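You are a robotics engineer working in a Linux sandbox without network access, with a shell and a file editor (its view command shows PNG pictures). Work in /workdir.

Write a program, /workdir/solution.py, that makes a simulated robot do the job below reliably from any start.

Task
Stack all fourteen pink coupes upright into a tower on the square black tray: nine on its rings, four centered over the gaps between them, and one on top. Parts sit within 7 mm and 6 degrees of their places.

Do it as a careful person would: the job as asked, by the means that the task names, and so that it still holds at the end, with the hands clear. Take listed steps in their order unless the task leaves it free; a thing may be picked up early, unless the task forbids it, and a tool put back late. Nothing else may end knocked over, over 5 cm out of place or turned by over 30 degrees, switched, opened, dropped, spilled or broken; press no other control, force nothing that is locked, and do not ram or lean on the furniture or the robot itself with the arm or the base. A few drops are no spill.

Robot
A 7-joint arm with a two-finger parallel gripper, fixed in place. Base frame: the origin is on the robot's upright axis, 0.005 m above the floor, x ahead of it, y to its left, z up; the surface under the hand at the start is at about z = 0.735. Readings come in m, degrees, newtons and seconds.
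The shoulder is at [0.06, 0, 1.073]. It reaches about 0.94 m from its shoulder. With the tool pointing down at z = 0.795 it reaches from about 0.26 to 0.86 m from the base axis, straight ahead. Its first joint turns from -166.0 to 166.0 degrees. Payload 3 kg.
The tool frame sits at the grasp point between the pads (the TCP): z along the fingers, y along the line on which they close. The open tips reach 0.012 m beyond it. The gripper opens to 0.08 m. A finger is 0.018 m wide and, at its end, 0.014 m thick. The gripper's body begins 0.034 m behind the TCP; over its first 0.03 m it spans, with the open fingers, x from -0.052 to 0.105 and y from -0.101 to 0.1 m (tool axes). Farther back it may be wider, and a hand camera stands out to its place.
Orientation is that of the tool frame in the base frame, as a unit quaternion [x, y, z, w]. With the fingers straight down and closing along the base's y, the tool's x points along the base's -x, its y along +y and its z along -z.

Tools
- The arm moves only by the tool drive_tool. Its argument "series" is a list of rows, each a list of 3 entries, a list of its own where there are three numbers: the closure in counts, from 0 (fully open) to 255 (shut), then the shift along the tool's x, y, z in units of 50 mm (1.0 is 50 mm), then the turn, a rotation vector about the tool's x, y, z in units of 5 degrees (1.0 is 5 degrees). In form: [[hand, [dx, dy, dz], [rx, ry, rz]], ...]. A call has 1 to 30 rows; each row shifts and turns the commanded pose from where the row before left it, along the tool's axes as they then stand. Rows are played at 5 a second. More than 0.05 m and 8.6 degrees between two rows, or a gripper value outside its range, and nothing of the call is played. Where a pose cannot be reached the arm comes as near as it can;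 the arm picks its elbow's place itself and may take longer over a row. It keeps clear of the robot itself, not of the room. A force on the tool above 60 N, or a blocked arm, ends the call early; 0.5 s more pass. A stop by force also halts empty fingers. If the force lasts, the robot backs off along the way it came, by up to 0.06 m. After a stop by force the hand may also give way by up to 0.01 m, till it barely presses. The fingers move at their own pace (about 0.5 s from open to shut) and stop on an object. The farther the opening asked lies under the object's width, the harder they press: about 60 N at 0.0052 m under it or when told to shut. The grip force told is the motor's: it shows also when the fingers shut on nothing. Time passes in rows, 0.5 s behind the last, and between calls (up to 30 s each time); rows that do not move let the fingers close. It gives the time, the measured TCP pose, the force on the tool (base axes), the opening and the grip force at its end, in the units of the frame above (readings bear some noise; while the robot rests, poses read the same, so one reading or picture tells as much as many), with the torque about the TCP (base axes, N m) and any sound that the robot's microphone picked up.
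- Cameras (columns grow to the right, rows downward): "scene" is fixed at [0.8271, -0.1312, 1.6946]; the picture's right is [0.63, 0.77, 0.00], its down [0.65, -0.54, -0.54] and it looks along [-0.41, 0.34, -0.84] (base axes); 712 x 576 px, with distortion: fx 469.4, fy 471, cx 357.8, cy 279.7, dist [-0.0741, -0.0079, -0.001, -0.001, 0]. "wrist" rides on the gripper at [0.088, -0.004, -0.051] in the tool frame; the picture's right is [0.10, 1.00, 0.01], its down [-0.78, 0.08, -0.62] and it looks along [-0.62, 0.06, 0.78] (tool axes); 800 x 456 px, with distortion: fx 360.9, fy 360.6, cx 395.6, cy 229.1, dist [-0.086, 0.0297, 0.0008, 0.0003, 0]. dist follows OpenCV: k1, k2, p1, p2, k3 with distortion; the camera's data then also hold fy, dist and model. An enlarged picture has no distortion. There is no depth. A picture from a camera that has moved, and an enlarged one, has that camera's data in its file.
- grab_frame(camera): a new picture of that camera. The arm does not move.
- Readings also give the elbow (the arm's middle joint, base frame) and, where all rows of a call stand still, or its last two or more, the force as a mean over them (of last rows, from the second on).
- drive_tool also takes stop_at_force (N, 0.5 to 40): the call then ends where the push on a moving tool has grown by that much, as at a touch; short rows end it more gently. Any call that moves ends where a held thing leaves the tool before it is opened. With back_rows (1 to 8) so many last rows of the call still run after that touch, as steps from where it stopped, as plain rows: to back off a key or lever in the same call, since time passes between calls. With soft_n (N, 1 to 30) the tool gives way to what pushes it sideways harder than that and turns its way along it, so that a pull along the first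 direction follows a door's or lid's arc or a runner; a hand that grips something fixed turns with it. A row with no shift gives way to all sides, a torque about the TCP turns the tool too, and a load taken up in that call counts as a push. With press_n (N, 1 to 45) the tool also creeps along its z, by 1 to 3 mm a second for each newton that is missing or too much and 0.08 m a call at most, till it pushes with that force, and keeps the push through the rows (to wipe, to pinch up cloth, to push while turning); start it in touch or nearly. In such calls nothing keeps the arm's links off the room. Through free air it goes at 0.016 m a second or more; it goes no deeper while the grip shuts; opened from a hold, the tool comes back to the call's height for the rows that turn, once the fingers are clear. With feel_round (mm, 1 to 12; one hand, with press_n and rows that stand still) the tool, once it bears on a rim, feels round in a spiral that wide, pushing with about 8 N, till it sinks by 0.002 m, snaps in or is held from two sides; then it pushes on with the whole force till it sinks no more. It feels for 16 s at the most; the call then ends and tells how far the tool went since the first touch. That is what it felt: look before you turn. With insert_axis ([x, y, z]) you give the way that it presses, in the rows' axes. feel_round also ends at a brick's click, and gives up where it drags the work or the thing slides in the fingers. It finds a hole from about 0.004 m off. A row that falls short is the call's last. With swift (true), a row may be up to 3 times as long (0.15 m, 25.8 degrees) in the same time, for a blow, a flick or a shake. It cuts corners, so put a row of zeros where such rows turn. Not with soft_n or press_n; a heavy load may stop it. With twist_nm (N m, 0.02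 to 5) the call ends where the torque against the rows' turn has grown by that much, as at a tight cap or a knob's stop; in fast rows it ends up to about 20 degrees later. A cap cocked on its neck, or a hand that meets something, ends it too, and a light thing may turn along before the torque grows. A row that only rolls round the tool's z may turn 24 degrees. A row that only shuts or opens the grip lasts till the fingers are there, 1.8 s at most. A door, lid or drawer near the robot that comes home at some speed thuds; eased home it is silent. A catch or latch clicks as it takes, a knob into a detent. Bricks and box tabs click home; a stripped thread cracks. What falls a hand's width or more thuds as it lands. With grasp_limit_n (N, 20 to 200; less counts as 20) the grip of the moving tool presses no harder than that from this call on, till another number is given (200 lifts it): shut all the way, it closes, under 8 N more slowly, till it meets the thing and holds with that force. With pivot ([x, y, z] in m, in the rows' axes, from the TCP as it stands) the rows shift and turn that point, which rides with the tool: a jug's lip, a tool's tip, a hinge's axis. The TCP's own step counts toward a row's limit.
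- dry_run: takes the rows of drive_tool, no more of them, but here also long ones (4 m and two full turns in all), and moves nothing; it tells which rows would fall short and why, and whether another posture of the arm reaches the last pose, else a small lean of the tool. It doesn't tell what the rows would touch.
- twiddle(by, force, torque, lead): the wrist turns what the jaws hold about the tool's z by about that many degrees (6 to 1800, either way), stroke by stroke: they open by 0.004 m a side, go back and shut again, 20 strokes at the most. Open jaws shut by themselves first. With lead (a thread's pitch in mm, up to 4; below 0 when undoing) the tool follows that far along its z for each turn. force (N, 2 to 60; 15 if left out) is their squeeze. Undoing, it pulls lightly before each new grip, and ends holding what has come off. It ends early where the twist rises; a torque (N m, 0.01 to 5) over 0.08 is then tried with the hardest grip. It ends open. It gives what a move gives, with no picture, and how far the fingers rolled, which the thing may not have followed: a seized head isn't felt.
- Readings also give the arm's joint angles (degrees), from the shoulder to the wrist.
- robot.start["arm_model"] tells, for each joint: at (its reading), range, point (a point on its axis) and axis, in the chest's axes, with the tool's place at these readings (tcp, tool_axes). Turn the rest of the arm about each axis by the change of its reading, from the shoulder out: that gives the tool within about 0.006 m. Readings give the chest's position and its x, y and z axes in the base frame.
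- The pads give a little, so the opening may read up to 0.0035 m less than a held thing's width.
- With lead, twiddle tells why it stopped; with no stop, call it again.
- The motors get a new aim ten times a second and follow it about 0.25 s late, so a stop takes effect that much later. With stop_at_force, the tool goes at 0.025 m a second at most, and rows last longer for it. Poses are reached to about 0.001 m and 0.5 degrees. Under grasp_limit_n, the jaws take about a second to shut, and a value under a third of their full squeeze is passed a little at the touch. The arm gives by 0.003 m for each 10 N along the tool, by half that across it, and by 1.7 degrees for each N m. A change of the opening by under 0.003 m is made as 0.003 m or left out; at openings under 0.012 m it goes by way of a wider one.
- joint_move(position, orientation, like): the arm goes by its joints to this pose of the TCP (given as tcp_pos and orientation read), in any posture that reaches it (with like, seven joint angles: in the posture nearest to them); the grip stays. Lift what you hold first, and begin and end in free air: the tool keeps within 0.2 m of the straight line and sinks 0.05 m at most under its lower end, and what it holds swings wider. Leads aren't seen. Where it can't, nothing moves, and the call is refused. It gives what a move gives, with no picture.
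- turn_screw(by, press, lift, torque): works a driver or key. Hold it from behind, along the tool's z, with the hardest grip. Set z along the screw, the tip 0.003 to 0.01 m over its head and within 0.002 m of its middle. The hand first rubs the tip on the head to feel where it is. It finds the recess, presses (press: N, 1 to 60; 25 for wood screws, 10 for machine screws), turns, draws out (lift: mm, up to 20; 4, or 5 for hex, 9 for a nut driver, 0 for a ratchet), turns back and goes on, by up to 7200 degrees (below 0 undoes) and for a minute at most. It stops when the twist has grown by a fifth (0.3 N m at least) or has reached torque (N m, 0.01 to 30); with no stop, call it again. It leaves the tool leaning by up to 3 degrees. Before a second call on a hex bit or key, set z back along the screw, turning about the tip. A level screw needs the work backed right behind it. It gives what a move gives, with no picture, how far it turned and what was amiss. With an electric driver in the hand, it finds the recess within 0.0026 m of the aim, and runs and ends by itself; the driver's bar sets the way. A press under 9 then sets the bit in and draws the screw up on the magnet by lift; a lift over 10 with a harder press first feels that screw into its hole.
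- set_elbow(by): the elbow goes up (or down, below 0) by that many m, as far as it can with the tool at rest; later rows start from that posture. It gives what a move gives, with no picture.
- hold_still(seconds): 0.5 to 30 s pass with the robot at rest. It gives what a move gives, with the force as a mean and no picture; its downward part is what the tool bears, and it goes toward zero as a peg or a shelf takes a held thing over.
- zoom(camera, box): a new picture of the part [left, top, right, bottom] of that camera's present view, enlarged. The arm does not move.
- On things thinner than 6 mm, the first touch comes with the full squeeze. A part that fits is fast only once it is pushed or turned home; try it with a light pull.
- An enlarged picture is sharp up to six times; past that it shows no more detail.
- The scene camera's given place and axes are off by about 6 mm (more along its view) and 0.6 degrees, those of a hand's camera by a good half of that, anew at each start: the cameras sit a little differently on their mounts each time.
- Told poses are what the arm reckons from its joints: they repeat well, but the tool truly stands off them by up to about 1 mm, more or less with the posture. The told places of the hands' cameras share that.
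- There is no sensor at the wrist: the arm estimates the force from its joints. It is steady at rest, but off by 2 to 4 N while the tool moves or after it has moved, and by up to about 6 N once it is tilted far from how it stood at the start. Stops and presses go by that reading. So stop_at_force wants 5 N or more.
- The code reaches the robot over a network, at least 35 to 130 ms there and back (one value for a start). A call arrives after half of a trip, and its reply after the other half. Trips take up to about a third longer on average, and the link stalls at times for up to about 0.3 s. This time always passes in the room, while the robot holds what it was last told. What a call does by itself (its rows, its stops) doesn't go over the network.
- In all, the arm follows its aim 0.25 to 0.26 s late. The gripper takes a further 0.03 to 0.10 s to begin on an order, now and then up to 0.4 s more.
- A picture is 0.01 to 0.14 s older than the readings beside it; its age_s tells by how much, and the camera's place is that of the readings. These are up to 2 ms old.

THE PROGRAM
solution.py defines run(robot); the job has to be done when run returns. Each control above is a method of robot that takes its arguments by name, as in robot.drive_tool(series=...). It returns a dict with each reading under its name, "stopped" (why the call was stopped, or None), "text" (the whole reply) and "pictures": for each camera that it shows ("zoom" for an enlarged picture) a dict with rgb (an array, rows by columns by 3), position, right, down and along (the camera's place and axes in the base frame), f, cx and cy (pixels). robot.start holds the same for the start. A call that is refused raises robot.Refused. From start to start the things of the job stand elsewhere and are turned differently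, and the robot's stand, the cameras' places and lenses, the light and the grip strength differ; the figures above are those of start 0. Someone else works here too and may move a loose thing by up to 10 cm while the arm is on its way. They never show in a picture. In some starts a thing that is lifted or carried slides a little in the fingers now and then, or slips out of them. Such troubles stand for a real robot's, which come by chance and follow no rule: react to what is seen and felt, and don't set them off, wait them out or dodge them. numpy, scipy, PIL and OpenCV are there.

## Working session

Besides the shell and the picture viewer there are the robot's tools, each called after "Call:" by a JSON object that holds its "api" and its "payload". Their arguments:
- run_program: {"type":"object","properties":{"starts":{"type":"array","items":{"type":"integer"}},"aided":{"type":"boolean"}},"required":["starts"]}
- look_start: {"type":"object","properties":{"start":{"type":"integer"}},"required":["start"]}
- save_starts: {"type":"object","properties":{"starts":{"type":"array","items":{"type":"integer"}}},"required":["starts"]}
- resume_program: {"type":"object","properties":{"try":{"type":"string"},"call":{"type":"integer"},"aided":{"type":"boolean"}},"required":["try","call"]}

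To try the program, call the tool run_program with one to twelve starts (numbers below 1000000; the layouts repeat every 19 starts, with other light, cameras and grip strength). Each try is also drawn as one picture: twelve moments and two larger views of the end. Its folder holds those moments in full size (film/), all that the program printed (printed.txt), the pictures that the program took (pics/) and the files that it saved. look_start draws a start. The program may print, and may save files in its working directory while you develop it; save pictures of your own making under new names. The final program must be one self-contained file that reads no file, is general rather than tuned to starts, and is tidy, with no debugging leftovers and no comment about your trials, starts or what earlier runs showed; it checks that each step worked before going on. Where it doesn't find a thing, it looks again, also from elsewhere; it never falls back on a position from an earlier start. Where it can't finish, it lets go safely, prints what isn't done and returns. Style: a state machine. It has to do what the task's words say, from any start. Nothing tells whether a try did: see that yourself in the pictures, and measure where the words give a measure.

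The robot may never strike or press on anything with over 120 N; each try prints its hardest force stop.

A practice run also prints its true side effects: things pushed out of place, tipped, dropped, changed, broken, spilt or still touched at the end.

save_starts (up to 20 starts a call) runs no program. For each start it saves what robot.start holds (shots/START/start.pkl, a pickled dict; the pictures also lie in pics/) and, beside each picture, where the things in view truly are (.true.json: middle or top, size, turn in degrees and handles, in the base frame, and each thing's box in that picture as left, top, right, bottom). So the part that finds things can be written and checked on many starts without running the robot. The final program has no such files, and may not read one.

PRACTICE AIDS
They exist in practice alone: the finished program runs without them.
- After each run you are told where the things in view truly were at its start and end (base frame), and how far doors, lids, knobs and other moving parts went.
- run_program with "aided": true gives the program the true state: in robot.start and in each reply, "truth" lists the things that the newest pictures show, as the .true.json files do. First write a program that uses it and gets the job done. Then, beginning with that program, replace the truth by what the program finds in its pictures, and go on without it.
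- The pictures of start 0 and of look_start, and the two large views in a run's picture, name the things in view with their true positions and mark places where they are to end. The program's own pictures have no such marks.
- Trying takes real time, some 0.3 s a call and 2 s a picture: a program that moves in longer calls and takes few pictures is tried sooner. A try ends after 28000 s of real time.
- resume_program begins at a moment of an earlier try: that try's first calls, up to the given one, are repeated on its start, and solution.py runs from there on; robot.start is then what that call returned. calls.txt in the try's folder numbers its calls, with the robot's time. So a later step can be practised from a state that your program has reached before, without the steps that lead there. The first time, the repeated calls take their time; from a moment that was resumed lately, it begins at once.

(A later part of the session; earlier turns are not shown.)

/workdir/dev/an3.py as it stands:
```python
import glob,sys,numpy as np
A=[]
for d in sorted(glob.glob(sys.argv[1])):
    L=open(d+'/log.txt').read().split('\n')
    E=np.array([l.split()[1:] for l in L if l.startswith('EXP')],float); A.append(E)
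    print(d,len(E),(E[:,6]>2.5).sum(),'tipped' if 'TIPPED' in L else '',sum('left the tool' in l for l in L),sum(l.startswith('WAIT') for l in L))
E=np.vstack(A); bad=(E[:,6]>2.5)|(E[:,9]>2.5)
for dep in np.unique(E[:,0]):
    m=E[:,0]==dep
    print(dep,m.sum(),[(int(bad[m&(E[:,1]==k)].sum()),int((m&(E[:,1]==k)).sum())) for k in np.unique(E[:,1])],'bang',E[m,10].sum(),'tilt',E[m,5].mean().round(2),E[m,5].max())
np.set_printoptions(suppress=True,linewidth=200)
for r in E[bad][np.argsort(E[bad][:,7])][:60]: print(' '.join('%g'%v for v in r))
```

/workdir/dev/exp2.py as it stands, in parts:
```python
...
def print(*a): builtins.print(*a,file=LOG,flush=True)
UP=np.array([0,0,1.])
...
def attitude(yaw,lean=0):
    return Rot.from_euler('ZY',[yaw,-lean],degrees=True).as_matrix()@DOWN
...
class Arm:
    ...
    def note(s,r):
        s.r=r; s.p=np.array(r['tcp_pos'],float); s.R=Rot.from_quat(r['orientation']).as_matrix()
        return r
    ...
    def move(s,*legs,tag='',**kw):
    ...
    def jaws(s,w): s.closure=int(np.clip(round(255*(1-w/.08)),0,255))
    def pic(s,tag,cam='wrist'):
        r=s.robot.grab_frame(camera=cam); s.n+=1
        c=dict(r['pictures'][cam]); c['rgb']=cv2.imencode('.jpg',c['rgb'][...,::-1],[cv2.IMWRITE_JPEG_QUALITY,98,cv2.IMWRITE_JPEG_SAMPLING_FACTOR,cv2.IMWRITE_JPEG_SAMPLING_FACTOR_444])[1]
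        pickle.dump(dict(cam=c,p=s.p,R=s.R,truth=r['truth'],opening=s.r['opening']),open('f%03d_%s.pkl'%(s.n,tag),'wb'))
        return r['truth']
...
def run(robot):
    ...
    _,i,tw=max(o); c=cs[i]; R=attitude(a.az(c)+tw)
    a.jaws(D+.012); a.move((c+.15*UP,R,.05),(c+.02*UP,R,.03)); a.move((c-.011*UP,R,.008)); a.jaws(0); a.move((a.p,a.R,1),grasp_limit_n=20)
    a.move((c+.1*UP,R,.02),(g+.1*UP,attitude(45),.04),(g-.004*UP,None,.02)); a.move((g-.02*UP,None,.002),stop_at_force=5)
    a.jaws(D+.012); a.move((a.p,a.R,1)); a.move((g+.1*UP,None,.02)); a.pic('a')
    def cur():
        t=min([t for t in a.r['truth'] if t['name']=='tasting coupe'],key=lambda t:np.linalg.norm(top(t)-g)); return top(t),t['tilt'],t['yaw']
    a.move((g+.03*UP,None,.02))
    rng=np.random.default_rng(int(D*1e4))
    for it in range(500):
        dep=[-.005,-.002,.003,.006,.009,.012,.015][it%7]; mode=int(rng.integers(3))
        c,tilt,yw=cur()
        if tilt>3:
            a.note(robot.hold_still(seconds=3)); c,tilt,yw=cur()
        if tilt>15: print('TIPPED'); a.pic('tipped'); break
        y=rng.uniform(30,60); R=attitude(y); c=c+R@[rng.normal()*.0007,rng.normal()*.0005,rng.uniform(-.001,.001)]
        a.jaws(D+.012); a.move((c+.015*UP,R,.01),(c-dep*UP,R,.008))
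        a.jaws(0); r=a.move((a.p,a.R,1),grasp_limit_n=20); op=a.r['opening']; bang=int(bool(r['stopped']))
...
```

```bash
cd /workdir; python3 dev/an3.py 'runs/006_*'
```

```text
runs/006_start3 38 2 tipped 0 0
runs/006_start5 36 4 tipped 0 10
runs/006_start8 135 3 tipped 0 4
-0.005 32 [(2, 12), (0, 11), (0, 9)] bang 0.0 tilt 0.47 6.0
-0.002 31 [(0, 11), (0, 14), (0, 6)] bang 0.0 tilt 2.97 86.0
0.003 30 [(1, 8), (1, 10), (1, 12)] bang 0.0 tilt 0.1 1.0
0.006 29 [(1, 19), (0, 5), (0, 5)] bang 0.0 tilt 0.14 1.0
0.009 29 [(0, 8), (0, 6), (0, 15)] bang 0.0 tilt 0.14 1.0
0.012 29 [(1, 13), (2, 10), (0, 6)] bang 0.0 tilt 0.28 1.0
0.015 29 [(1, 11), (0, 8), (0, 10)] bang 0.0 tilt 0.31 4.0
-0.005 0 1 0.0544 -0.0054 3 1 -1 0 14.1 0
0.003 1 27 0.0605 0.0024 0 5 0 1 6.5 0
-0.005 0 10 0.0595 0.0104 6 4.2 0 6 27.3 0
0.012 0 6 0.0587 0.0131 1 3.6 0 1 32 0
0.012 1 2 0.0544 0.0136 0 3.7 1 0 0 0
0.003 0 20 0.058 0.0023 1 5 1 0 0 0
0.012 1 10 0.0541 0.0132 0 5.7 1 0 0 0
0.015 0 9 0.0592 0.0112 4 3.2 2 4 30.4 0
0.006 0 10 0.0537 0.0078 0 4.4 3 0 0 0
0.003 2 18 0.0592 0.0023 0 5.8 3 1 11.7 0
```

```bash
cd /workdir; python3 - <<'E'
s=open('dev/exp2.py').read()
s=s[:s.index('    for it in range(500):')]+'''    for it in range(400):
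        dep=[.005,.008][it//5%2]; mode=it%5
        c,tilt,yw=cur()
        if tilt>3:
            a.note(robot.hold_still(seconds=3)); c,tilt,yw=cur()
        if tilt>15: print('TIPPED'); a.pic('tipped'); break
        y=rng.uniform(30,60); R=attitude(y); c=c+R@[rng.normal()*.0007,rng.normal()*.0005,rng.uniform(-.001,.001)]
        a.jaws(D+.012); a.move((c+.015*UP,R,.01),(c-dep*UP,R,.008))
        a.jaws(0); r=a.move((a.p,a.R,1),grasp_limit_n=20); op=a.r['opening']; bang=int(bool(r['stopped']))
        if mode==3: a.jaws(op-.0005); a.move((a.p,a.R,1),tag='light')
        a.move((a.p+.008*UP,R,.01),(a.p+[.03,0,.008],attitude(y+20),.03),(g+(.005-dep)*UP,R,.03))
        off=cur()[0]-a.p
        a.move((g-off-.01*UP,R,.002),stop_at_force=5)
        c1=cur(); dd=(c1[0]-a.p)[2]; op=a.r['opening']
        if mode==1:
            a.jaws(op+.0033); a.move((a.p,a.R,1),tag='crack'); a.move((a.p-.003*UP,None,.001)); a.jaws(D+.008); a.move((a.p,a.R,1))
        elif mode==2:
            a.jaws(D+.008); a.move((a.p-.003*UP,None,.001),tag='both')
        elif mode==4:
            a.jaws(op+.0033); a.move((a.p,a.R,1),tag='crack'); a.move((a.p-.001*UP,None,.001)); a.jaws(D+.008); a.move((a.p-.003*UP,None,.001))
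        else:
            a.jaws(D+.008); a.move((a.p,a.R,1))
        c2=cur(); fix=-1; tl=0
        if np.linalg.norm(c2[0]-c1[0])>.0025:
            fix=1; a.move((a.p-.003*UP,None,.001)); tl=cur()[1]
        c2b=cur()
        a.move((a.p+.008*UP,None,.004)); c3=cur()
        for k in range(3):
            if cur()[0][2]-g[2]>.003:
                a.move((a.p-.014*UP,None,.002)); a.move((a.p+.014*UP,None,.004)); print('WAIT',cur(),a.p)
        a.move((g+.02*UP,None,.01))
        print('EXP',dep,mode,round((yw-y)%30),op,round(dd,4),c1[1],round(1000*np.linalg.norm(c2[0]-c1[0]),1),fix,tl,round(1000*np.linalg.norm(c3[0]-c2b[0]),1),bang)
'''
open('solution.py','w').write(s); open('dev/exp3.py','w').write(s)
E
```

```text
(no output)
```

Call:
{"api": "run_program", "payload": {"starts": [3,5], "aided": true}}

```text
start 3: the program ran to its end; ended at 4455 s after 3219 calls; force stops 1, the hardest at 60 N; side effects: the hand isn't clear of ct coupe8; picture: runs/007_start3/film.png
truly, at the start (base frame, m): square drip tray middle [0.33, 0.365, 0.742], turned -50.0 degrees; tasting coupe middle [0.046, 0.748, 0.78], turned 107.0 degrees; tasting coupe middle [-0.02, 0.669, 0.78], turned -99.0 degrees; tasting coupe middle [0.101, 0.679, 0.78], turned -7.0 degrees; tasting coupe middle [0.045, 0.609, 0.78], turned 109.0 degrees; tasting coupe middle [0.147, 0.6, 0.78], turned -23.0 degrees; tasting coupe middle [0.116, 0.504, 0.78], turned 163.0 degrees; tasting coupe middle [0.199, 0.545, 0.78], turned 67.0 degrees; tasting coupe middle [0.518, 0.245, 0.78], turned 173.0 degrees; tasting coupe middle [0.461, 0.173, 0.78], turned -79.0 degrees; tasting coupe middle [0.572, 0.158, 0.78], turned -14.0 degrees; tasting coupe middle [0.514, 0.093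, 0.78], turned 115.0 degrees; tasting coupe middle [0.603, 0.08, 0.78], turned -77.0 degrees; tasting coupe middle [0.575, 0.013, 0.78], turned -128.0 degrees; tasting coupe middle [0.677, 0.029, 0.78], turned -138.0 degrees; serving tray middle [0.555, 0.111, 0.742], turned -55.0 degrees
truly, at the end (base frame, m): square drip tray middle [0.33, 0.365, 0.742], turned -50.0 degrees; tasting coupe middle [0.046, 0.748, 0.78], turned 107.0 degrees; tasting coupe middle [-0.02, 0.669, 0.78], turned -99.0 degrees; tasting coupe middle [0.101, 0.679, 0.78], turned -7.0 degrees; tasting coupe middle [0.045, 0.609, 0.78], turned 109.0 degrees; tasting coupe middle [0.147, 0.6, 0.78], turned -23.0 degrees; tasting coupe middle [0.116, 0.504, 0.78], turned 163.0 degrees; tasting coupe middle [0.199, 0.545, 0.78], turned 67.0 degrees; tasting coupe middle [0.518, 0.245, 0.78], turned 173.0 degrees; tasting coupe middle [0.33, 0.366, 0.779], turned -113.0 degrees; tasting coupe middle [0.572, 0.158, 0.78], turned -14.0 degrees; tasting coupe middle [0.603, 0.08, 0.78], turned -77.0 degrees; tasting coupe middle [0.575, 0.013, 0.78], turned -128.0 degrees; tasting coupe middle [0.677, 0.029, 0.78], turned -138.0 degrees; gold z letter middle [0.345, 0.583, 0.774], turned -44.0 degrees; pink tube middle [0.556, 0.396, 0.773], turned -79.0 degrees

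start 5: the program ran to its end; ended at 4807 s after 3215 calls; force stops 1, the hardest at 60 N; side effects: the hand isn't clear of ct coupe5; picture: runs/007_start5/film.png
truly, at the start (base frame, m): square drip tray middle [0.392, 0.353, 0.753], turned -43.0 degrees; tasting coupe middle [0.11, 0.68, 0.79], turned 68.0 degrees; tasting coupe middle [0.091, 0.603, 0.79], turned -107.0 degrees; tasting coupe middle [0.188, 0.644, 0.79], turned -139.0 degrees; tasting coupe middle [0.149, 0.558, 0.79], turned 10.0 degrees; tasting coupe middle [0.224, 0.574, 0.79], turned -53.0 degrees; tasting coupe middle [0.227, 0.48, 0.79], turned 108.0 degrees; tasting coupe middle [0.315, 0.519, 0.79], turned 150.0 degrees; tasting coupe middle [0.558, 0.236, 0.79], turned -25.0 degrees; tasting coupe middle [0.545, 0.164, 0.79], turned 176.0 degrees; tasting coupe middle [0.619, 0.183, 0.79], turned -76.0 degrees; tasting coupe middle [0.599, 0.104, 0.79], turned -139.0 degrees; tasting coupe middle [0.699, 0.134, 0.79], turned 129.0 degrees; tasting coupe middle [0.663, 0.07, 0.79], turned -14.0 degrees; tasting coupe middle [0.761, 0.091, 0.79], turned 59.0 degrees; serving tray middle [0.625, 0.136, 0.753], turned -39.0 degrees
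truly, at the end (base frame, m): square drip tray middle [0.391, 0.354, 0.753], turned -43.0 degrees; tasting coupe middle [0.11, 0.68, 0.79], turned 68.0 degrees; tasting coupe middle [0.091, 0.603, 0.79], turned -107.0 degrees; tasting coupe middle [0.188, 0.644, 0.79], turned -139.0 degrees; tasting coupe middle [0.149, 0.558, 0.79], turned 10.0 degrees; tasting coupe middle [0.224, 0.574, 0.79], turned -53.0 degrees; tasting coupe middle [0.392, 0.354, 0.789], turned 78.0 degrees; tasting coupe middle [0.315, 0.519, 0.79], turned 150.0 degrees; tasting coupe middle [0.558, 0.236, 0.79], turned -25.0 degrees; tasting coupe middle [0.545, 0.164, 0.79], turned 176.0 degrees; tasting coupe middle [0.619, 0.183, 0.79], turned -76.0 degrees; tasting coupe middle [0.599, 0.104, 0.79], turned -139.0 degrees; tasting coupe middle [0.699, 0.134, 0.79], turned 129.0 degrees; tasting coupe middle [0.663, 0.07, 0.79], turned -14.0 degrees; tasting coupe middle [0.761, 0.091, 0.79], turned 59.0 degrees; pink tube middle [0.602, 0.382, 0.783], turned -97.0 degrees
```

```bash
cd /workdir; python3 dev/an3.py 'runs/007_*'; grep -h "^light" runs/007_start3/log.txt | grep -o "op [0-9. ]*" | head -8 | tr '\n' ' '; grep -h "^crack" -B1 runs/007_start3/log.txt | grep -o "op [0-9. ]*" | head -12| tr '\n' ' '
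```

```text
runs/007_start3 400 10  0 0
runs/007_start5 400 6  0 0
0.005 400 [(0, 80), (0, 80), (0, 80), (0, 80), (0, 80)] bang 0.0 tilt 0.17 1.0
0.008 400 [(4, 80), (2, 80), (3, 80), (5, 80), (2, 80)] bang 2.0 tilt 0.17 1.0
0.008 4 5 0.0605 0.0078 1 2.8 1 0 0 0
0.008 0 13 0.0592 0.0081 0 5 1 0 1 0
0.008 3 12 0.0592 0.0082 0 5 1 0 0 0
0.008 2 11 0.0595 0.0082 0 5 1 0 0 0
0.008 3 13 0.0589 0.0079 0 2.8 1 0 0 0
0.008 3 12 0.0592 0.0082 0 5 1 0 0 0
0.008 2 5 0.0608 0.0084 1 4.4 1 0 0 0
0.008 0 15 0.0589 0.0081 0 4.2 1 0 0 0
0.008 3 10 0.0598 0.0081 0 5 1 0 0 1
0.008 4 9 0.0601 0.008 0 4.2 1 0 0 0
0.008 1 9 0.0587 0.0068 0 5.7 1 0 0 0
0.008 0 10 0.0583 0.0079 0 5.7 1 0 0 0
0.008 1 13 0.058 0.0072 0 5.8 1 0 0 0
0.008 2 9 0.059 0.0079 0 3.7 1 0 0 1
0.008 3 14 0.0578 0.0071 0 5 1 0 0 0
0.008 0 16 0.0575 0.0076 1 5 1 0 0 0
op 0.0601 29.2  op 0.0608 18.1  op 0.0589 17.7  op 0.0605 30.1  op 0.0601 28.9  op 0.0595 17.8  op 0.0598 17.6  op 0.0592 17.4  op 0.0595 18.3  op 0.0623 0.0  op 0.0592 17.2  op 0.0623 0.1  op 0.0601 18.3  op 0.0632 0.1  op 0.0592 18.2  op 0.062 0.1  op 0.0598 17.4  op 0.0629 0.1  op 0.0601 17.6  op 0.0632 0.0  
```

```bash
cd /workdir; mkdir -p src
cat > src/a_head.py <<'E'
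"""Stack fourteen coupes into a 9-4-1 tower on the ringed tray.

Lengths are in metres and angles in degrees, in the robot's base frame.
A coupe's place is the middle of its rim.
"""
from dataclasses import dataclass
from enum import Enum, auto

import cv2
import numpy as np
from scipy.ndimage import gaussian_filter1d, maximum_filter
from scipy.optimize import least_squares
from scipy.spatial.transform import Rotation

UP = np.array([0.0, 0.0, 1.0])
SURFACE_GUESS = 0.74      # only seeds the first look; the true height is triangulated
RING_SHARE = 0.433        # radius of a printed ring, as a share of the rings' pitch
E
cat > src/b_see.py <<'E'


# ---------------------------------------------------------------- geometry

def unit(v):
    return v / np.linalg.norm(v, axis=-1, keepdims=True)


def wrap(angle, low=-180.0):
    return (angle - low) % 360.0 + low


def flat_distance(a, b):
    return np.linalg.norm((np.asarray(a) - b)[..., :2], axis=-1)


def at_height(point, z):
    return np.array([point[0], point[1], z])


def bearing(angle):
    """Level unit vectors at the given angles."""
    a = np.radians(angle)
    return np.stack([np.cos(a), np.sin(a), np.zeros_like(a)], axis=-1)


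def spokes(count, axis=UP):
    """Unit vectors spread evenly round an axis."""
    first = unit(np.cross(axis, [0.0, 1.0, 0.0] if abs(axis[2]) > 0.5 else UP))
    level = bearing(np.arange(count) * 360.0 / count)
    return level[:, :1] * first + level[:, 1:2] * np.cross(axis, first)


# ------------------------------------------------------------------ vision

class View:
    """A picture, its camera model and the colour maps that the detectors read."""

    def __init__(self, picture, mount=np.zeros(6)):
        told = np.array([picture["right"], picture["down"], picture["along"]]).T
        self.told_axes = Rotation.from_matrix(told).as_matrix()
        self.told_origin = np.array(picture["position"], float)
        self.focal = np.array([picture["f"], picture.get("fy", picture["f"])])
        self.middle = np.array([picture["cx"], picture["cy"]])
        self.lens = np.array(picture.get("dist", np.zeros(5)), float)
        self.size = np.array(picture["rgb"].shape[1::-1])
        self.remount(mount)
        self.logs = np.log(cv2.GaussianBlur(picture["rgb"].astype(np.float32), (0, 0), 0.6) + 20)
        red, green, blue = cv2.split(self.logs)
        self.light = (red + green + blue) / 3
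        self.gold = green - blue
        self.pink = red + blue - 2 * green

    def remount(self, mount):
        """Correct the told camera pose by a shift and a turn (radians) in its own axes."""
        self.origin = self.told_origin + self.told_axes @ mount[:3]
        self.axes = self.told_axes @ Rotation.from_rotvec(mount[3:]).as_matrix()

    def project(self, points):
        local = (points - self.origin) @ self.axes
        depth = np.maximum(local[..., 2], 1e-4)
        x, y = local[..., 0] / depth, local[..., 1] / depth
        k1, k2, p1, p2, k3 = self.lens
        r2 = np.minimum(x * x + y * y, 3.0)
        gain = 1 + r2 * (k1 + r2 * (k2 + r2 * k3)) + np.clip(2 * (p1 * y + p2 * x), -0.02, 0.02)
        return np.stack([x * gain + p2 * r2, y * gain + p1 * r2], axis=-1) * self.focal + self.middle

    def rays(self, pixels):
        """Lines of sight through pixels, in the camera's own axes."""
        bent = ((pixels - self.middle) / self.focal).reshape(-1, 1, 2)
        flat = cv2.undistortPointsIter(bent, np.eye(3), self.lens, None, None,
                                       (cv2.TERM_CRITERIA_COUNT, 20, 0)).reshape(-1, 2)
        return np.column_stack([flat, np.ones(len(flat))])

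    def land(self, rays, z):
        """Where lines of sight meet the level plane at height z."""
        lines = rays @ self.axes.T
        return self.origin + lines * (z - self.origin[2]) / lines[:, 2:]

    def contains(self, pixels, margin=2):
        return np.all((pixels >= margin) & (pixels <= self.size - 1 - margin), axis=-1)

    def scale(self, point):
        """Pixels per metre at a point."""
        return self.focal[0] / max((point - self.origin) @ self.axes[:, 2], 0.02)


def sample(image, pixels):
    return cv2.remap(image, np.clip(pixels, -1, 9999).astype(np.float32), None, cv2.INTER_LINEAR,
                     borderMode=cv2.BORDER_REPLICATE)


class Plan:
    """A view redrawn as if seen from above, on a level square round a point."""

    def __init__(self, view, centre, reach, cell):
        steps = np.arange(-reach, reach, cell)
        x, y = np.meshgrid(steps, steps, indexing="ij")
        self.cell = cell
        self.points = centre + np.stack([x, y, np.zeros_like(x)], axis=-1)
        self.pixels = view.project(self.points)
        self.seen = view.contains(self.pixels).astype(np.float32)

    def draw(self, image):
        return sample(image, self.pixels)

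    def lines(self, image, width, full):
        """Strength (0 to 1) of thin lines that stand out in a colour map."""
        size = 2 * int(width / self.cell) + 1
        disc = cv2.getStructuringElement(cv2.MORPH_ELLIPSE, (size, size))
        ridge = cv2.morphologyEx(self.draw(image), cv2.MORPH_TOPHAT, disc)
        return np.minimum(ridge / full, 1) * self.seen

    def round_mean(self, layer, inner, outer):
        """Mean of a layer over an annulus round every cell."""
        count = int(outer / self.cell) + 2
        distance = np.hypot(*np.mgrid[-count:count + 1, -count:count + 1]) * self.cell
        kernel = np.clip(np.minimum(distance - inner, outer - distance) / self.cell + 1, 0, 1)
        return cv2.filter2D(layer, -1, (kernel / kernel.sum()).astype(np.float32),
                            borderType=cv2.BORDER_CONSTANT)

    def peaks(self, score, spacing, least):
        """Cells of the local maxima, the best first."""
        tops = (score == maximum_filter(score, 2 * int(spacing / self.cell) + 1)) & (score > least)
        return np.argwhere(tops)[np.argsort(-score[tops])]


def trace_circle(view, image, centre, axis, radius, width, search, least, count=72):
    """Look across the picture of a circle for a thin line in a colour map.

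    Gives the line's pixels, the directions looked in, and where it was found."""
    around = spokes(count, axis)
    pixels = view.project(centre + radius * around)
    along = np.roll(pixels, -1, axis=0) - np.roll(pixels, 1, axis=0)
    across = unit(along[:, ::-1] * [1, -1] + 1e-9)
    scale = view.scale(centre)
    step = max(width * scale, 2.2) / 8
    span = int(search * scale / step) + 2
    offsets = np.arange(-span - 10, span + 11) * step
    profile = sample(image, pixels[:, None] + offsets[:, None] * across[:, None])
    profile = gaussian_filter1d(profile, 2.5, axis=1)
    middle = profile[:, 10:-10]
    ridge = middle - np.maximum(profile[:, :-20], profile[:, 20:])
    crest = (middle >= profile[:, 9:-11]) & (middle > profile[:, 11:-9])
    nearness = 1 - 0.5 * np.linspace(-1, 1, 2 * span + 1) ** 2
    best = np.argmax(np.where(crest, ridge, 0) * nearness, axis=1)
    rows = np.arange(count)
    before, top, after = (profile[rows, best + k] for k in (9, 10, 11))
    fine = np.clip(0.5 * (after - before) / np.maximum(2 * top - before - after, 1e-6), -1, 1)
    found = pixels + (offsets[best + 10] + fine * step)[:, None] * across
    return found, across, crest[rows, best] & (ridge[rows, best] > least) & view.contains(found, 4)


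@dataclass
class Tray:
    """The three-by-three pattern of rings on the black tray."""
    centre: np.ndarray
    yaw: float
    pitch: float

    def spot(self, i, j, spread=0.0):
        return self.centre + (self.pitch + spread) * (i * bearing(self.yaw) + j * bearing(self.yaw + 90))


RINGS = [(i, j) for i in (-1, 0, 1) for j in (-1, 0, 1)]


def find_tray(view, centre, reach):
    """The ring pattern on the level plane round a point, or None."""
    plan = Plan(view, centre, reach, 0.002)
    lines = plan.lines(view.light, 0.006, 0.35)
    yaws = np.arange(0.0, 90.0, 1.5)
    pattern = np.array([[Tray(np.zeros(3), yaw, 1.0).spot(*ring)[:2] for ring in RINGS] for yaw in yaws])
    best, tray = 0.25, None
    for pitch in np.arange(0.048, 0.074, 0.001):
        radius = RING_SHARE * pitch
        score = plan.round_mean(lines, radius, radius) - plan.round_mean(lines, 0, 0.7 * radius)
        for cell in plan.peaks(score, 0.02, 0.25)[:20]:
            fits = sample(score, (cell + pattern * pitch / plan.cell)[..., ::-1])
            fits = np.sort(fits, axis=1)[:, 1:5].mean(axis=1)
            if fits.max() > best:
                best, tray = fits.max(), Tray(plan.points[tuple(cell)], yaws[fits.argmax()], pitch)
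    return tray


def trace_rings(view, tray, search):
    """Lines of sight to points on the rings, and the ring that each belongs to."""
    pixels, owners = [], []
    for ring in RINGS:
        found, _, good = trace_circle(view, view.light, tray.spot(*ring), UP, RING_SHARE * tray.pitch,
                                      0.0018, search, 0.2, 36)
        pixels += list(found[good])
        owners += [ring] * good.sum()
    if not pixels:
        return np.zeros((0, 3)), np.zeros((0, 2))
    return view.rays(np.array(pixels)), np.array(owners, float)


def ring_misses(view, tray, rays, owners):
    middles = tray.spot(owners[:, :1], owners[:, 1:])
    return flat_distance(view.land(rays, tray.centre[2]), middles) - RING_SHARE * tray.pitch


def calibrate(views, sightings):
    """The hand camera's mounting error and the tray, from several views of the rings."""
    traces = [trace_rings(view, seen, 0.004) for view, seen in zip(views, sightings)]

    def misses(x):
        for view in views:
            view.remount(x[:6])
        tray = Tray(x[6:9], x[9], x[10])
        return np.concatenate([ring_misses(view, tray, *trace) for view, trace in zip(views, traces)])

    first = sightings[0]
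    guess = np.r_[np.zeros(6), first.centre, first.yaw, first.pitch]
    rough = least_squares(misses, guess, x_scale="jac", gtol=None)
    fit = least_squares(misses, rough.x, loss="soft_l1", f_scale=0.0005, x_scale="jac", gtol=None)
    return fit.x[:6], Tray(fit.x[6:9], fit.x[9], fit.x[10]), np.median(np.abs(misses(fit.x)))


@dataclass
class Rim:
    """A gold rim as fitted in one view; share tells how much of it was seen."""
    centre: np.ndarray
    axis: np.ndarray
    share: float
    pixels: np.ndarray


def fit_rim(view, centre, radius, freedom, axis=UP, search=0.004):
    """Fit a gold rim near a guess, freeing x and y (2), also z (3) or also the tilt (5)."""
    tilts = spokes(4, axis)[:2]

    def pose(x):
        x = np.r_[x, np.zeros(5 - freedom)]
        return centre + x[:3], unit(axis + x[3:] @ tilts / radius)

    def misses(x):
        middle, normal = pose(x)
        return np.sum((view.project(middle + radius * spokes(72, normal)) - found) * across, axis=1)

    x = np.zeros(freedom)
    tolerance = max(0.0005 * view.scale(centre), 0.8)
    for width in (search, search / 2, 0.0015):
        found, across, good = trace_circle(view, view.gold, *pose(x), radius, 0.003, width, 0.06)
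        if good.sum() < 12:
            return Rim(centre, axis, 0.0, found[:0])
        for softness in (4, 2, 1, 1):
            miss = misses(x)
            slope = np.column_stack([(misses(x + 1e-5 * e) - miss) / 1e-5 for e in np.eye(freedom)])
            weight = good / (1 + (miss / (softness * tolerance)) ** 2)
            step = np.linalg.lstsq(slope * weight[:, None], miss * weight, rcond=None)[0]
            x = x - np.clip(step, -0.01, 0.01)
    good &= np.abs(misses(x)) < 1.5 * tolerance
    return Rim(*pose(x), good.mean(), found[good])


def find_rims(view, centre, reach, radius, freedom=2):
    """The level gold rims round pink bowls near the plane through a point."""
    plan = Plan(view, centre, reach, 0.0015)
    lines = plan.lines(view.gold, 0.005, 0.25)
    score = (plan.round_mean(lines, radius - 0.0005, radius + 0.0005)
             - plan.round_mean(lines, 0.3 * radius, 0.75 * radius))
    pink = plan.round_mean(plan.draw(view.pink) - np.median(view.pink[::4, ::4]), 0, 0.75 * radius)
    rims = []
    for cell in map(tuple, plan.peaks(score, 0.6 * radius, 0.12)[:40]):
        rim = fit_rim(view, plan.points[cell], radius, freedom)
        rim.dbg = (score[cell], pink[cell])
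        if rim.share > 0.3 and all(flat_distance(rim.centre, r.centre) > radius for r in rims):
            rims.append(rim)
    return rims
E
cat > dev/lib.py <<'E'
import glob,pickle,sys,time,os
for f in ('a_head','b_see'): exec(compile(open(f'/workdir/src/{f}.py').read(),f,'exec'))
np.set_printoptions(precision=2,suppress=True,linewidth=200)
def load(f,mount=np.zeros(6)):
    d=pickle.load(open(f,'rb')); c=d['cam']
    if c['rgb'].ndim<3: c['rgb']=cv2.imdecode(c['rgb'],1)[...,::-1].copy()
    v=View(c,mount); v.rgb=c['rgb']; v.d=d
    v.cs=np.array([[*t['centre'][:2],t['centre'][2]+t['size'][2]/2] for t in d.get('truth') or [] if t['name']=='tasting coupe'])
    return v
RUNS=sorted(glob.glob('/workdir/runs/00[34]_*'))
E
cat > dev/t1.py <<'E'
from lib import *
import json
for s in range(20):
    d=pickle.load(open(f'/workdir/shots/{s}/start.pkl','rb')); t0=time.time()
    t=find_tray(View(d['pictures']['scene']),np.array([.3,0,.74]),.9)
    tr=json.load(open(f'/workdir/shots/{s}/pics/000_scene.true.json'))['things'][0]
    print(s,t and ((t.centre-tr['centre'])*1000).round(0),end='; ')
print(time.time()-t0)
out={}
for r in RUNS:
    vs=[load(f) for f in sorted(glob.glob(r+'/f*_cal.pkl'))]; tr=vs[0].d['truth'][0]; t0=time.time()
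    ss=[find_tray(v,at_height(tr['centre'],.74),.18) for v in vs]
    for s in ss: s.yaw=ss[0].yaw+(s.yaw-ss[0].yaw+45)%90-45
    m,t,e=calibrate(vs,ss); out[r]=(m,t.centre,t.yaw,t.pitch)
    print(r[-7:],m[:3]*1000,np.degrees(m[3:]),(t.centre-at_height(tr['centre'],tr['foot_top_z'][0]))*1000,'%.1f %.4f e%.2f t%.1f'%((t.yaw-tr['yaw']+45)%90-45,t.pitch/tr['size'][0],e*1000,time.time()-t0))
pickle.dump(out,open('/workdir/dev/cal.pkl','wb'))
E
cd dev; python3 t1.py
```

```text
0 [ -5. -18.   0.]; 1 [-5.  5. -5.]; 2 [ 10. -20.  -9.]; 3 [14.  1. -2.]; 4 [6. 5. 3.]; 5 [ 18.  -9. -13.]; 6 [  4.   5. -13.]; 7 [  3. -24.  -1.]; 8 [-14.   5.  -8.]; 9 [26. -7.  1.]; 10 [11. -5.  0.]; 11 [12.  0.  1.]; 12 [-15.  21. -11.]; 13 [  2.   3. -14.]; 14 [ 11.  -3. -14.]; 15 [ 6. -1. -5.]; 16 [10.  0. -5.]; 17 [-14.  10. -13.]; 18 [25. -2. -7.]; 19 [27.  2.  0.]; 1.5843565464019775
_start1 [3.67 0.13 2.15] [-0.08  0.03  0.31] [0.67 0.21 3.56] -0.2 0.2743 e0.11 t0.7
start12 [-6.31 -1.61 18.74] [-0.09  0.64 -0.21] [-1.44  1.32  4.74] 1.0 0.2626 e0.17 t0.7
_start7 [-3.01 -1.98  6.6 ] [-0.07  0.08 -0.44] [ 0.16 -0.1   4.35] 0.6 0.2759 e0.09 t0.7
start10 [0.45 1.52 1.22] [-0.28  0.03 -0.06] [-0.37  0.11  3.43] -0.3 0.2747 e0.11 t0.7
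start11 [-1.69 -6.65  8.01] [-0.12  0.38  0.4 ] [-0.49  0.27  3.07] 0.0 0.2688 e0.11 t0.6
start13 [-5.43  3.63  1.94] [ 0.48  0.75 -0.57] [-0.05 -0.52  2.54] 0.7 0.2797 e0.23 t0.6
start14 [ 0.62  2.55 -2.35] [0.1  0.25 0.73] [0.45 0.87 5.71] -0.0 0.2782 e0.12 t0.6
start16 [-0.61  2.95  8.48] [-0.21  0.14 -0.07] [ 0.41 -0.24  3.02] 0.5 0.2809 e0.18 t0.6
_start2 [ 2.08 -1.7  11.53] [ 0.34 -0.17  0.14] [ 0.42 -1.58  4.28] -0.2 0.2675 e0.18 t0.6
_start3 [ 1.11  1.47 -6.51] [ 0.43 -0.04 -0.49] [0.54 0.23 4.02] 0.5 0.2765 e0.13 t0.6
_start4 [ 2.82 -0.29  3.29] [-0.14 -0.14  0.48] [ 1.25 -0.49  3.93] 0.1 0.2777 e0.28 t0.6
_start5 [-0.11 -5.52  2.16] [-0.1   0.39 -0.06] [ 0.57 -0.46  2.34] 0.1 0.2764 e0.29 t0.6
_start6 [-2.55  3.08  7.95] [-0.08 -0.33 -0.3 ] [0.25 0.52 5.16] 0.3 0.2745 e0.14 t0.6
_start8 [-1.09  0.91  4.97] [-0.21 -0.07  0.29] [ 0.76 -1.    3.91] -0.9 0.2752 e0.12 t0.7
_start9 [ 0.26 -0.68  2.84] [-0.22  0.32 -0.28] [-1.2  -0.52  4.07] 0.3 0.2749 e0.13 t0.7
```

```bash
cd /workdir; python3 - <<'E'
s=open('src/b_see.py').read()
s=s.replace("    pitch: float\n","    pitch: float\n    ring: float\n")
s=s.replace("Tray(np.zeros(3), yaw, 1.0)","Tray(np.zeros(3), yaw, 1.0, 0.0)")
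s=s.replace("yaws[fits.argmax()], pitch)","yaws[fits.argmax()], pitch, radius)")
s=s.replace("RING_SHARE * tray.pitch","tray.ring").replace("x[9], x[10])","*x[9:12])").replace("fit.x[9], fit.x[10])","*fit.x[9:12])").replace("first.pitch]","first.pitch, first.ring]")
open('src/b_see.py','w').write(s)
E
cat > dev/t1.py <<'E'
from lib import *
out={}
for r in RUNS:
    vs=[load(f) for f in sorted(glob.glob(r+'/f*_cal.pkl'))]; tr=vs[0].d['truth'][0]; t0=time.time()
    ss=[find_tray(v,at_height(tr['centre'],.74),.18) for v in vs]
    for s in ss: s.yaw=ss[0].yaw+(s.yaw-ss[0].yaw+45)%90-45
    m,t,e=calibrate(vs,ss); m,t,e=calibrate(vs,[t]*6); out[r]=(m,t.centre,t.yaw,t.pitch,t.ring)
    traces=[trace_rings(v,t,.002) for v in vs]
    def mis(x):
        for v in vs: v.remount(x[:6])
        return np.concatenate([ring_misses(v,Tray(x[6:9],*x[9:12]),a*[x[12],x[12],1]+[x[13],x[14],0],b) for v,(a,b) in zip(vs,traces)])
    x=least_squares(mis,np.r_[m,t.centre,t.yaw,t.pitch,t.ring,1,0,0],loss='soft_l1',f_scale=.0005,x_scale='jac',gtol=None).x
    print(r[-7:],m[:3]*1000,np.degrees(m[3:]),(t.centre-at_height(tr['centre'],tr['centre'][2]-tr['size'][0]*.0273))*1000,'%.1f %.4f %.4f e%.2f'%((t.yaw-tr['yaw']+45)%90-45,t.pitch/tr['size'][0],t.ring/tr['size'][0],e*1000),(x[12:]-[1,0,0])*100,'%.2f'%(np.median(abs(mis(x)))*1000))
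pickle.dump(out,open('/workdir/dev/cal.pkl','wb'))
E
cd dev; python3 t1.py
```

```text
_start1 [3.69 0.15 1.96] [-0.08  0.03  0.32] [0.67 0.21 3.81] -0.2 0.2747 0.1185 e0.08 [0.17 0.04 0.22] 0.08
start12 [-6.37 -1.59 18.48] [-0.1   0.66 -0.25] [-1.44  1.32  4.99] 1.0 0.2631 0.1135 e0.15 [-3.26  0.69 -1.23] 0.15
_start7 [-3.   -1.85  5.81] [-0.07  0.07 -0.4 ] [ 0.16 -0.1   4.36] 0.6 0.2769 0.1194 e0.07 [-0.15  0.3   0.19] 0.07
start10 [0.42 1.6  0.98] [-0.27  0.04 -0.08] [-0.37  0.11  4.11] -0.3 0.2752 0.1186 e0.08 [0.85 0.24 0.63] 0.09
start11 [-1.74 -6.6   7.17] [-0.13  0.39  0.39] [-0.49  0.27  3.8 ] 0.0 0.2699 0.1164 e0.09 [-1.01  0.34 -0.25] 0.08
start13 [-5.45  3.58  1.91] [ 0.47  0.76 -0.58] [-0.05 -0.52  2.92] 0.7 0.2799 0.1208 e0.22 [2.5  0.15 1.47] 0.20
start14 [ 0.59  2.68 -2.98] [0.1  0.26 0.71] [0.44 0.87 5.11] -0.0 0.2790 0.1203 e0.07 [0.91 0.03 0.67] 0.07
start16 [-0.58  3.    7.87] [-0.22  0.14 -0.09] [ 0.41 -0.24  3.82] 0.5 0.2817 0.1215 e0.17 [0.84 0.12 0.68] 0.16
_start2 [ 2.06 -1.56 10.99] [ 0.35 -0.16  0.12] [ 0.42 -1.58  4.28] -0.2 0.2682 0.1157 e0.16 [-1.77 -0.16 -0.87] 0.15
_start3 [ 1.1   1.44 -6.51] [ 0.43 -0.04 -0.49] [0.54 0.23 4.32] 0.5 0.2768 0.1194 e0.12 [-0.24  0.22  0.06] 0.11
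_start4 [ 2.82 -0.28  3.27] [-0.13 -0.14  0.48] [ 1.25 -0.49  3.57] 0.1 0.2779 0.1199 e0.28 [ 0.61 -0.25  0.71] 0.27
_start5 [-0.07 -5.54  2.13] [-0.1   0.38 -0.06] [ 0.57 -0.46  2.52] 0.1 0.2767 0.1193 e0.27 [-0.26  0.32  0.28] 0.27
_start6 [-2.56  3.12  7.56] [-0.09 -0.33 -0.29] [0.25 0.52 5.31] 0.3 0.2751 0.1187 e0.13 [1.38 0.07 0.85] 0.12
_start8 [-1.09  1.03  4.42] [-0.21 -0.07  0.3 ] [ 0.76 -1.    3.61] -0.9 0.2760 0.1190 e0.10 [-0.63  0.07 -0.2 ] 0.10
_start9 [ 0.23 -0.61  2.47] [-0.22  0.33 -0.28] [-1.2  -0.52  4.16] 0.3 0.2755 0.1188 e0.11 [-0.17  0.44  0.17] 0.11
```

```bash
cd /workdir; sed -i 's/RING_SHARE = 0.433 /RING_SHARE = 0.431 /' src/a_head.py; cat > dev/t1.py <<'E'
from lib import *
out={}
for r in RUNS:
    vs=[load(f) for f in sorted(glob.glob(r+'/f*_cal.pkl'))]; tr=vs[0].d['truth'][0]; t0=time.time()
    ss=[find_tray(v,at_height(tr['centre'],.74),.18) for v in vs]
    for s in ss: s.yaw=ss[0].yaw+(s.yaw-ss[0].yaw+45)%90-45
    m,t,e=calibrate(vs,ss)
    vs+=[load(f,m) for f in sorted(glob.glob(r+'/f*_check.pkl'))[:4]+sorted(glob.glob(r+'/f*_held.pkl'))[:2]+sorted(glob.glob(r+'/f*_sur.pkl'))]
    for k in range(3): m,t,e=calibrate(vs,[t]*len(vs))
    out[r]=(m,t.centre,t.yaw,t.pitch,t.ring)
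    print(r[-7:],m[:3]*1000,np.degrees(m[3:]),(t.centre-at_height(tr['centre'],tr['centre'][2]-tr['size'][0]*.0273))*1000,'%.1f %.4f %.4f e%.2f'%((t.yaw-tr['yaw']+45)%90-45,t.pitch/tr['size'][0],t.ring/tr['size'][0],e*1000))
pickle.dump(out,open('/workdir/dev/cal.pkl','wb'))
E
cat > dev/t2.py <<'E'
from lib import *
cal=pickle.load(open('/workdir/dev/cal.pkl','rb'))
T=[];F=[]
for r in RUNS:
    m=cal[r][0]; n=0;ms=0;E=[]
    v=load(r+'/f001_cal.pkl'); D=v.d['truth'][0]['size'][0]*54/206; rad=D*.487
    for f in sorted(glob.glob(r+'/f*_sur.pkl')):
        v=load(f,m); z=v.cs[0][2]-.0012; t0=time.time()
        c=v.land(v.rays(np.array([[400,170.]])),z)[0]
        rims=find_rims(v,c,.35,rad); dt=time.time()-t0
        allc=load(r+'/f013_scene.pkl').cs; allc=np.vstack([allc,v.cs])
        for q in rims:
            d=flat_distance(allc,q.centre).min()
            (T if d<.008 else F).append((d*1000,q.share,*q.dbg,flat_distance(q.centre,c)))
            if d<.008 and flat_distance(q.centre,c)<.2: E.append(d*1000)
        for p in v.cs:
            if flat_distance(p,c)<.2:
                n+=1; ms+=not any(flat_distance(p,q.centre)<.008 for q in rims)
    H=[]
    for f in sorted(glob.glob(r+'/f*_hover.pkl')):
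        v=load(f,m); p=v.cs[flat_distance(v.cs,v.d['p']).argmin()]
        q=fit_rim(v,p,rad,3); H.append([*(q.centre-p)*1000,q.share])
    G=[]
    for f in sorted(glob.glob(r+'/f*_held.pkl')):
        v=load(f,m); p=v.cs[np.linalg.norm(v.cs-v.d['p'],axis=1).argmin()]
        q=fit_rim(v,v.d['p']+.002*UP,rad,5); G.append([*(q.centre-p)@v.d['R']*1000,*np.degrees((q.axis-UP)@v.d['R'])[:2],q.share])
    print(r[-7:],n,ms,'%.1f %.1f t%.2f'%(np.mean(E),np.max(E),dt),'hover',np.mean(H,0),np.std(H,0)[2].round(2),np.min(H,0)[3].round(2),'held',np.mean(G,0),np.std(G,0)[3:5])
print(np.percentile(T,[0,1,5,50,100],axis=0)); print(len(F)); F=np.array(F); print(F[np.argsort(-F[:,1])][:14])
E
cd dev; python3 t1.py; python3 t2.py
```

```text
_start1 [ 2.93  0.62 -0.14] [-0.04  0.17  0.3 ] [0.73 0.27 3.85] -0.1 0.2766 0.1193 e0.13
start12 [-3.39  1.74  2.78] [ 0.05 -0.07  0.24] [-1.49  1.41  5.14] 0.4 0.2774 0.1197 e0.20
_start7 [-1.81 -1.6   5.55] [-0.02 -0.26  0.16] [ 0.15 -0.08  4.53] -0.1 0.2769 0.1194 e0.09
start10 [ 0.89  1.34 -2.36] [-0.43 -0.05 -0.01] [-0.36  0.05  4.28] -0.4 0.2780 0.1198 e0.10
start11 [-1.53 -5.52 -1.16] [-0.15  0.36  0.32] [-0.5   0.2   3.56] 0.1 0.2776 0.1197 e0.12
start13 [-3.13  3.43  5.39] [ 0.55  0.24 -0.03] [-0.02 -0.52  3.14] 0.0 0.2766 0.1193 e0.23
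start14 [ 0.09  2.36 -0.47] [0.12 0.36 0.56] [0.4  0.91 5.09] 0.2 0.2769 0.1194 e0.10
start16 [-0.9   3.03 12.58] [-0.06  0.17 -0.  ] [ 0.34 -0.2   3.84] 0.4 0.2772 0.1195 e0.20
_start2 [1.15 0.25 2.12] [ 0.43 -0.01  0.25] [ 0.45 -1.59  4.52] -0.2 0.2762 0.1191 e0.15
_start3 [ 1.56  2.2  -7.47] [ 0.51 -0.16 -0.28] [0.59 0.25 4.84] 0.2 0.2773 0.1196 e0.13
_start4 [ 1.06 -0.54  3.22] [-0.12  0.21  0.24] [ 1.06 -0.46  2.44] 0.5 0.2787 0.1202 e0.35
_start5 [-0.11 -4.88  0.02] [-0.07  0.35 -0.09] [ 0.5  -0.23  2.99] 0.1 0.2781 0.1199 e0.30
_start6 [-2.2   2.91  3.98] [-0.25 -0.41 -0.31] [0.18 0.48 5.24] 0.3 0.2784 0.1201 e0.17
_start8 [-2.27  1.95  3.  ] [-0.09  0.19 -0.04] [ 0.69 -0.88  3.85] -0.5 0.2772 0.1195 e0.15
_start9 [ 1.97 -0.49  0.64] [-0.24  0.   -0.21] [-1.12 -0.51  4.23] 0.2 0.2771 0.1195 e0.12
_start1 42 6 0.6 2.0 t0.12 hover [-0.19 -0.15 -2.29  0.9 ] 0.53 0.72 held [0.31 0.01 1.99 0.08 0.02 0.59] [0.95 0.35]
start12 42 0 1.8 3.3 t0.14 hover [-1.52  0.51 -0.55  0.87] 0.75 0.0 held [ 0.02  1.35  0.84  0.47 -0.43  0.61] [1.   0.42]
_start7 42 6 0.6 1.1 t0.12 hover [-0.33 -0.23 -1.55  0.88] 0.43 0.74 held [ 2.99  0.78 -0.45  0.4  -0.92  0.35] [1.69 2.33]
start10 42 1 0.6 1.3 t0.12 hover [-0.79 -0.52 -0.75  0.85] 0.43 0.69 held [ 0.71  0.3   0.56  0.93 -0.1   0.87] [0.45 0.46]
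start11 42 0 0.8 2.3 t0.11 hover [-0.68 -0.89 -0.82  0.8 ] 0.85 0.68 held [ 0.69  0.29  1.51  0.9  -0.09  0.81] [0.31 0.31]
start13 42 8 1.5 3.1 t0.13 hover [ 0.18 -0.07 -3.99  0.86] 0.89 0.67 held [ 0.25  0.16  2.84  0.71 -0.64  0.47] [0.94 0.51]
start14 42 0 1.2 2.3 t0.13 hover [ 0.06  0.58 -0.01  0.87] 0.73 0.76 held [-0.73  0.34  0.31  0.97  0.39  0.93] [0.5 0.3]
start16 42 4 0.8 2.1 t0.14 hover [ 0.01  0.39 -1.3   0.85] 0.85 0.75 held [ 1.75  0.09 -0.22 -1.01 -0.25  0.49] [1.03 1.  ]
_start2 42 3 1.5 2.5 t0.14 hover [ 0.91 -0.47 -2.57  0.91] 0.53 0.76 held [ 0.46 -0.93  1.77  0.46 -0.24  0.71] [0.5  0.39]
_start3 42 4 0.5 1.2 t0.14 hover [ 0.12  0.15 -0.53  0.87] 0.51 0.72 held [-0.58 -0.07  0.75  1.   -0.37  0.92] [0.42 0.28]
_start4 42 2 1.4 3.1 t0.11 hover [-0.22 -1.54 -0.93  0.85] 0.49 0.75 held [ 1.09 -1.15  0.95  0.84 -0.36  0.93] [0.49 0.29]
_start5 42 0 1.1 2.4 t0.14 hover [-0.53 -1.11 -0.83  0.78] 1.35 0.47 held [ 0.7  -0.23  0.28  0.82  0.13  0.85] [0.69 0.36]
_start6 42 2 1.5 3.7 t0.11 hover [-0.35  0.12  1.09  0.9 ] 0.59 0.71 held [ 0.19  0.45 -1.16  0.82 -0.07  0.67] [0.37 0.53]
_start8 42 0 0.9 2.3 t0.14 hover [ 0.26 -0.49 -0.64  0.86] 0.67 0.67 held [ 0.1  -0.42  0.77  0.7   0.18  0.93] [0.32 0.36]
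_start9 42 4 1.1 1.9 t0.11 hover [-1.21 -0.52 -1.07  0.87] 0.58 0.71 held [ 0.88  0.74  1.64  0.78 -0.24  0.79] [0.26 0.37]
[[0.08 0.31 0.19 0.1  0.  ]
 [0.13 0.32 0.25 0.11 0.01]
 [0.24 0.48 0.35 0.15 0.02]
 [0.94 0.81 0.56 0.34 0.1 ]
 [3.72 1.   0.92 0.52 0.48]]
6
[[234.29   0.39   0.17  -0.19   0.34]
 [112.62   0.33   0.18   0.1    0.13]
 [112.14   0.32   0.15   0.08   0.12]
 [130.76   0.32   0.16   0.02   0.13]
 [128.77   0.31   0.24  -0.01   0.14]
 [124.08   0.31   0.24  -0.04   0.15]]
```

```bash
cd /workdir; cat > dev/t3.py <<'E'
from lib import *
cal=pickle.load(open('/workdir/dev/cal.pkl','rb'))
ims=[]
for name,k in (('003_start7',1),('003_start7',11),('004_start13',10),('004_start16',13)):
    r='/workdir/runs/'+name; m=cal[r][0]; rad=cal[r][3]/.2773*54/206*.487
    v=load(sorted(glob.glob(r+'/f*_held.pkl'))[k],m); q=fit_rim(v,v.d['p']+.002*UP,rad,5); im=v.rgb.copy()
    for p in q.pixels: cv2.circle(im,tuple(p.round().astype(int)),1,(0,0,255),-1)
    ims.append(im)
for name in ('003_start7','004_start13'):
    r='/workdir/runs/'+name; m=cal[r][0]; rad=cal[r][3]/.2773*54/206*.487; best=None
    for f in sorted(glob.glob(r+'/f*_sur.pkl')):
        v=load(f,m); z=v.cs[0][2]-.0012; c=v.land(v.rays(np.array([[400,170.]])),z)[0]; rims=find_rims(v,c,.35,rad); im=v.rgb.copy()
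        for q in rims:
            for p in q.pixels: cv2.circle(im,tuple(p.round().astype(int)),1,(0,0,255),-1)
        ms=sum(not any(flat_distance(p,q.centre)<.008 for q in rims) for p in v.cs if flat_distance(p,c)<.2)
        if best is None or ms>best[0]: best=(ms,im)
    ims.append(best[1])
cv2.imwrite('m.png',np.vstack([np.hstack(ims[i:i+2]) for i in (0,2,4)])[...,::-1])
E
cd dev; python3 t3.py
```

```text
(no output)
```

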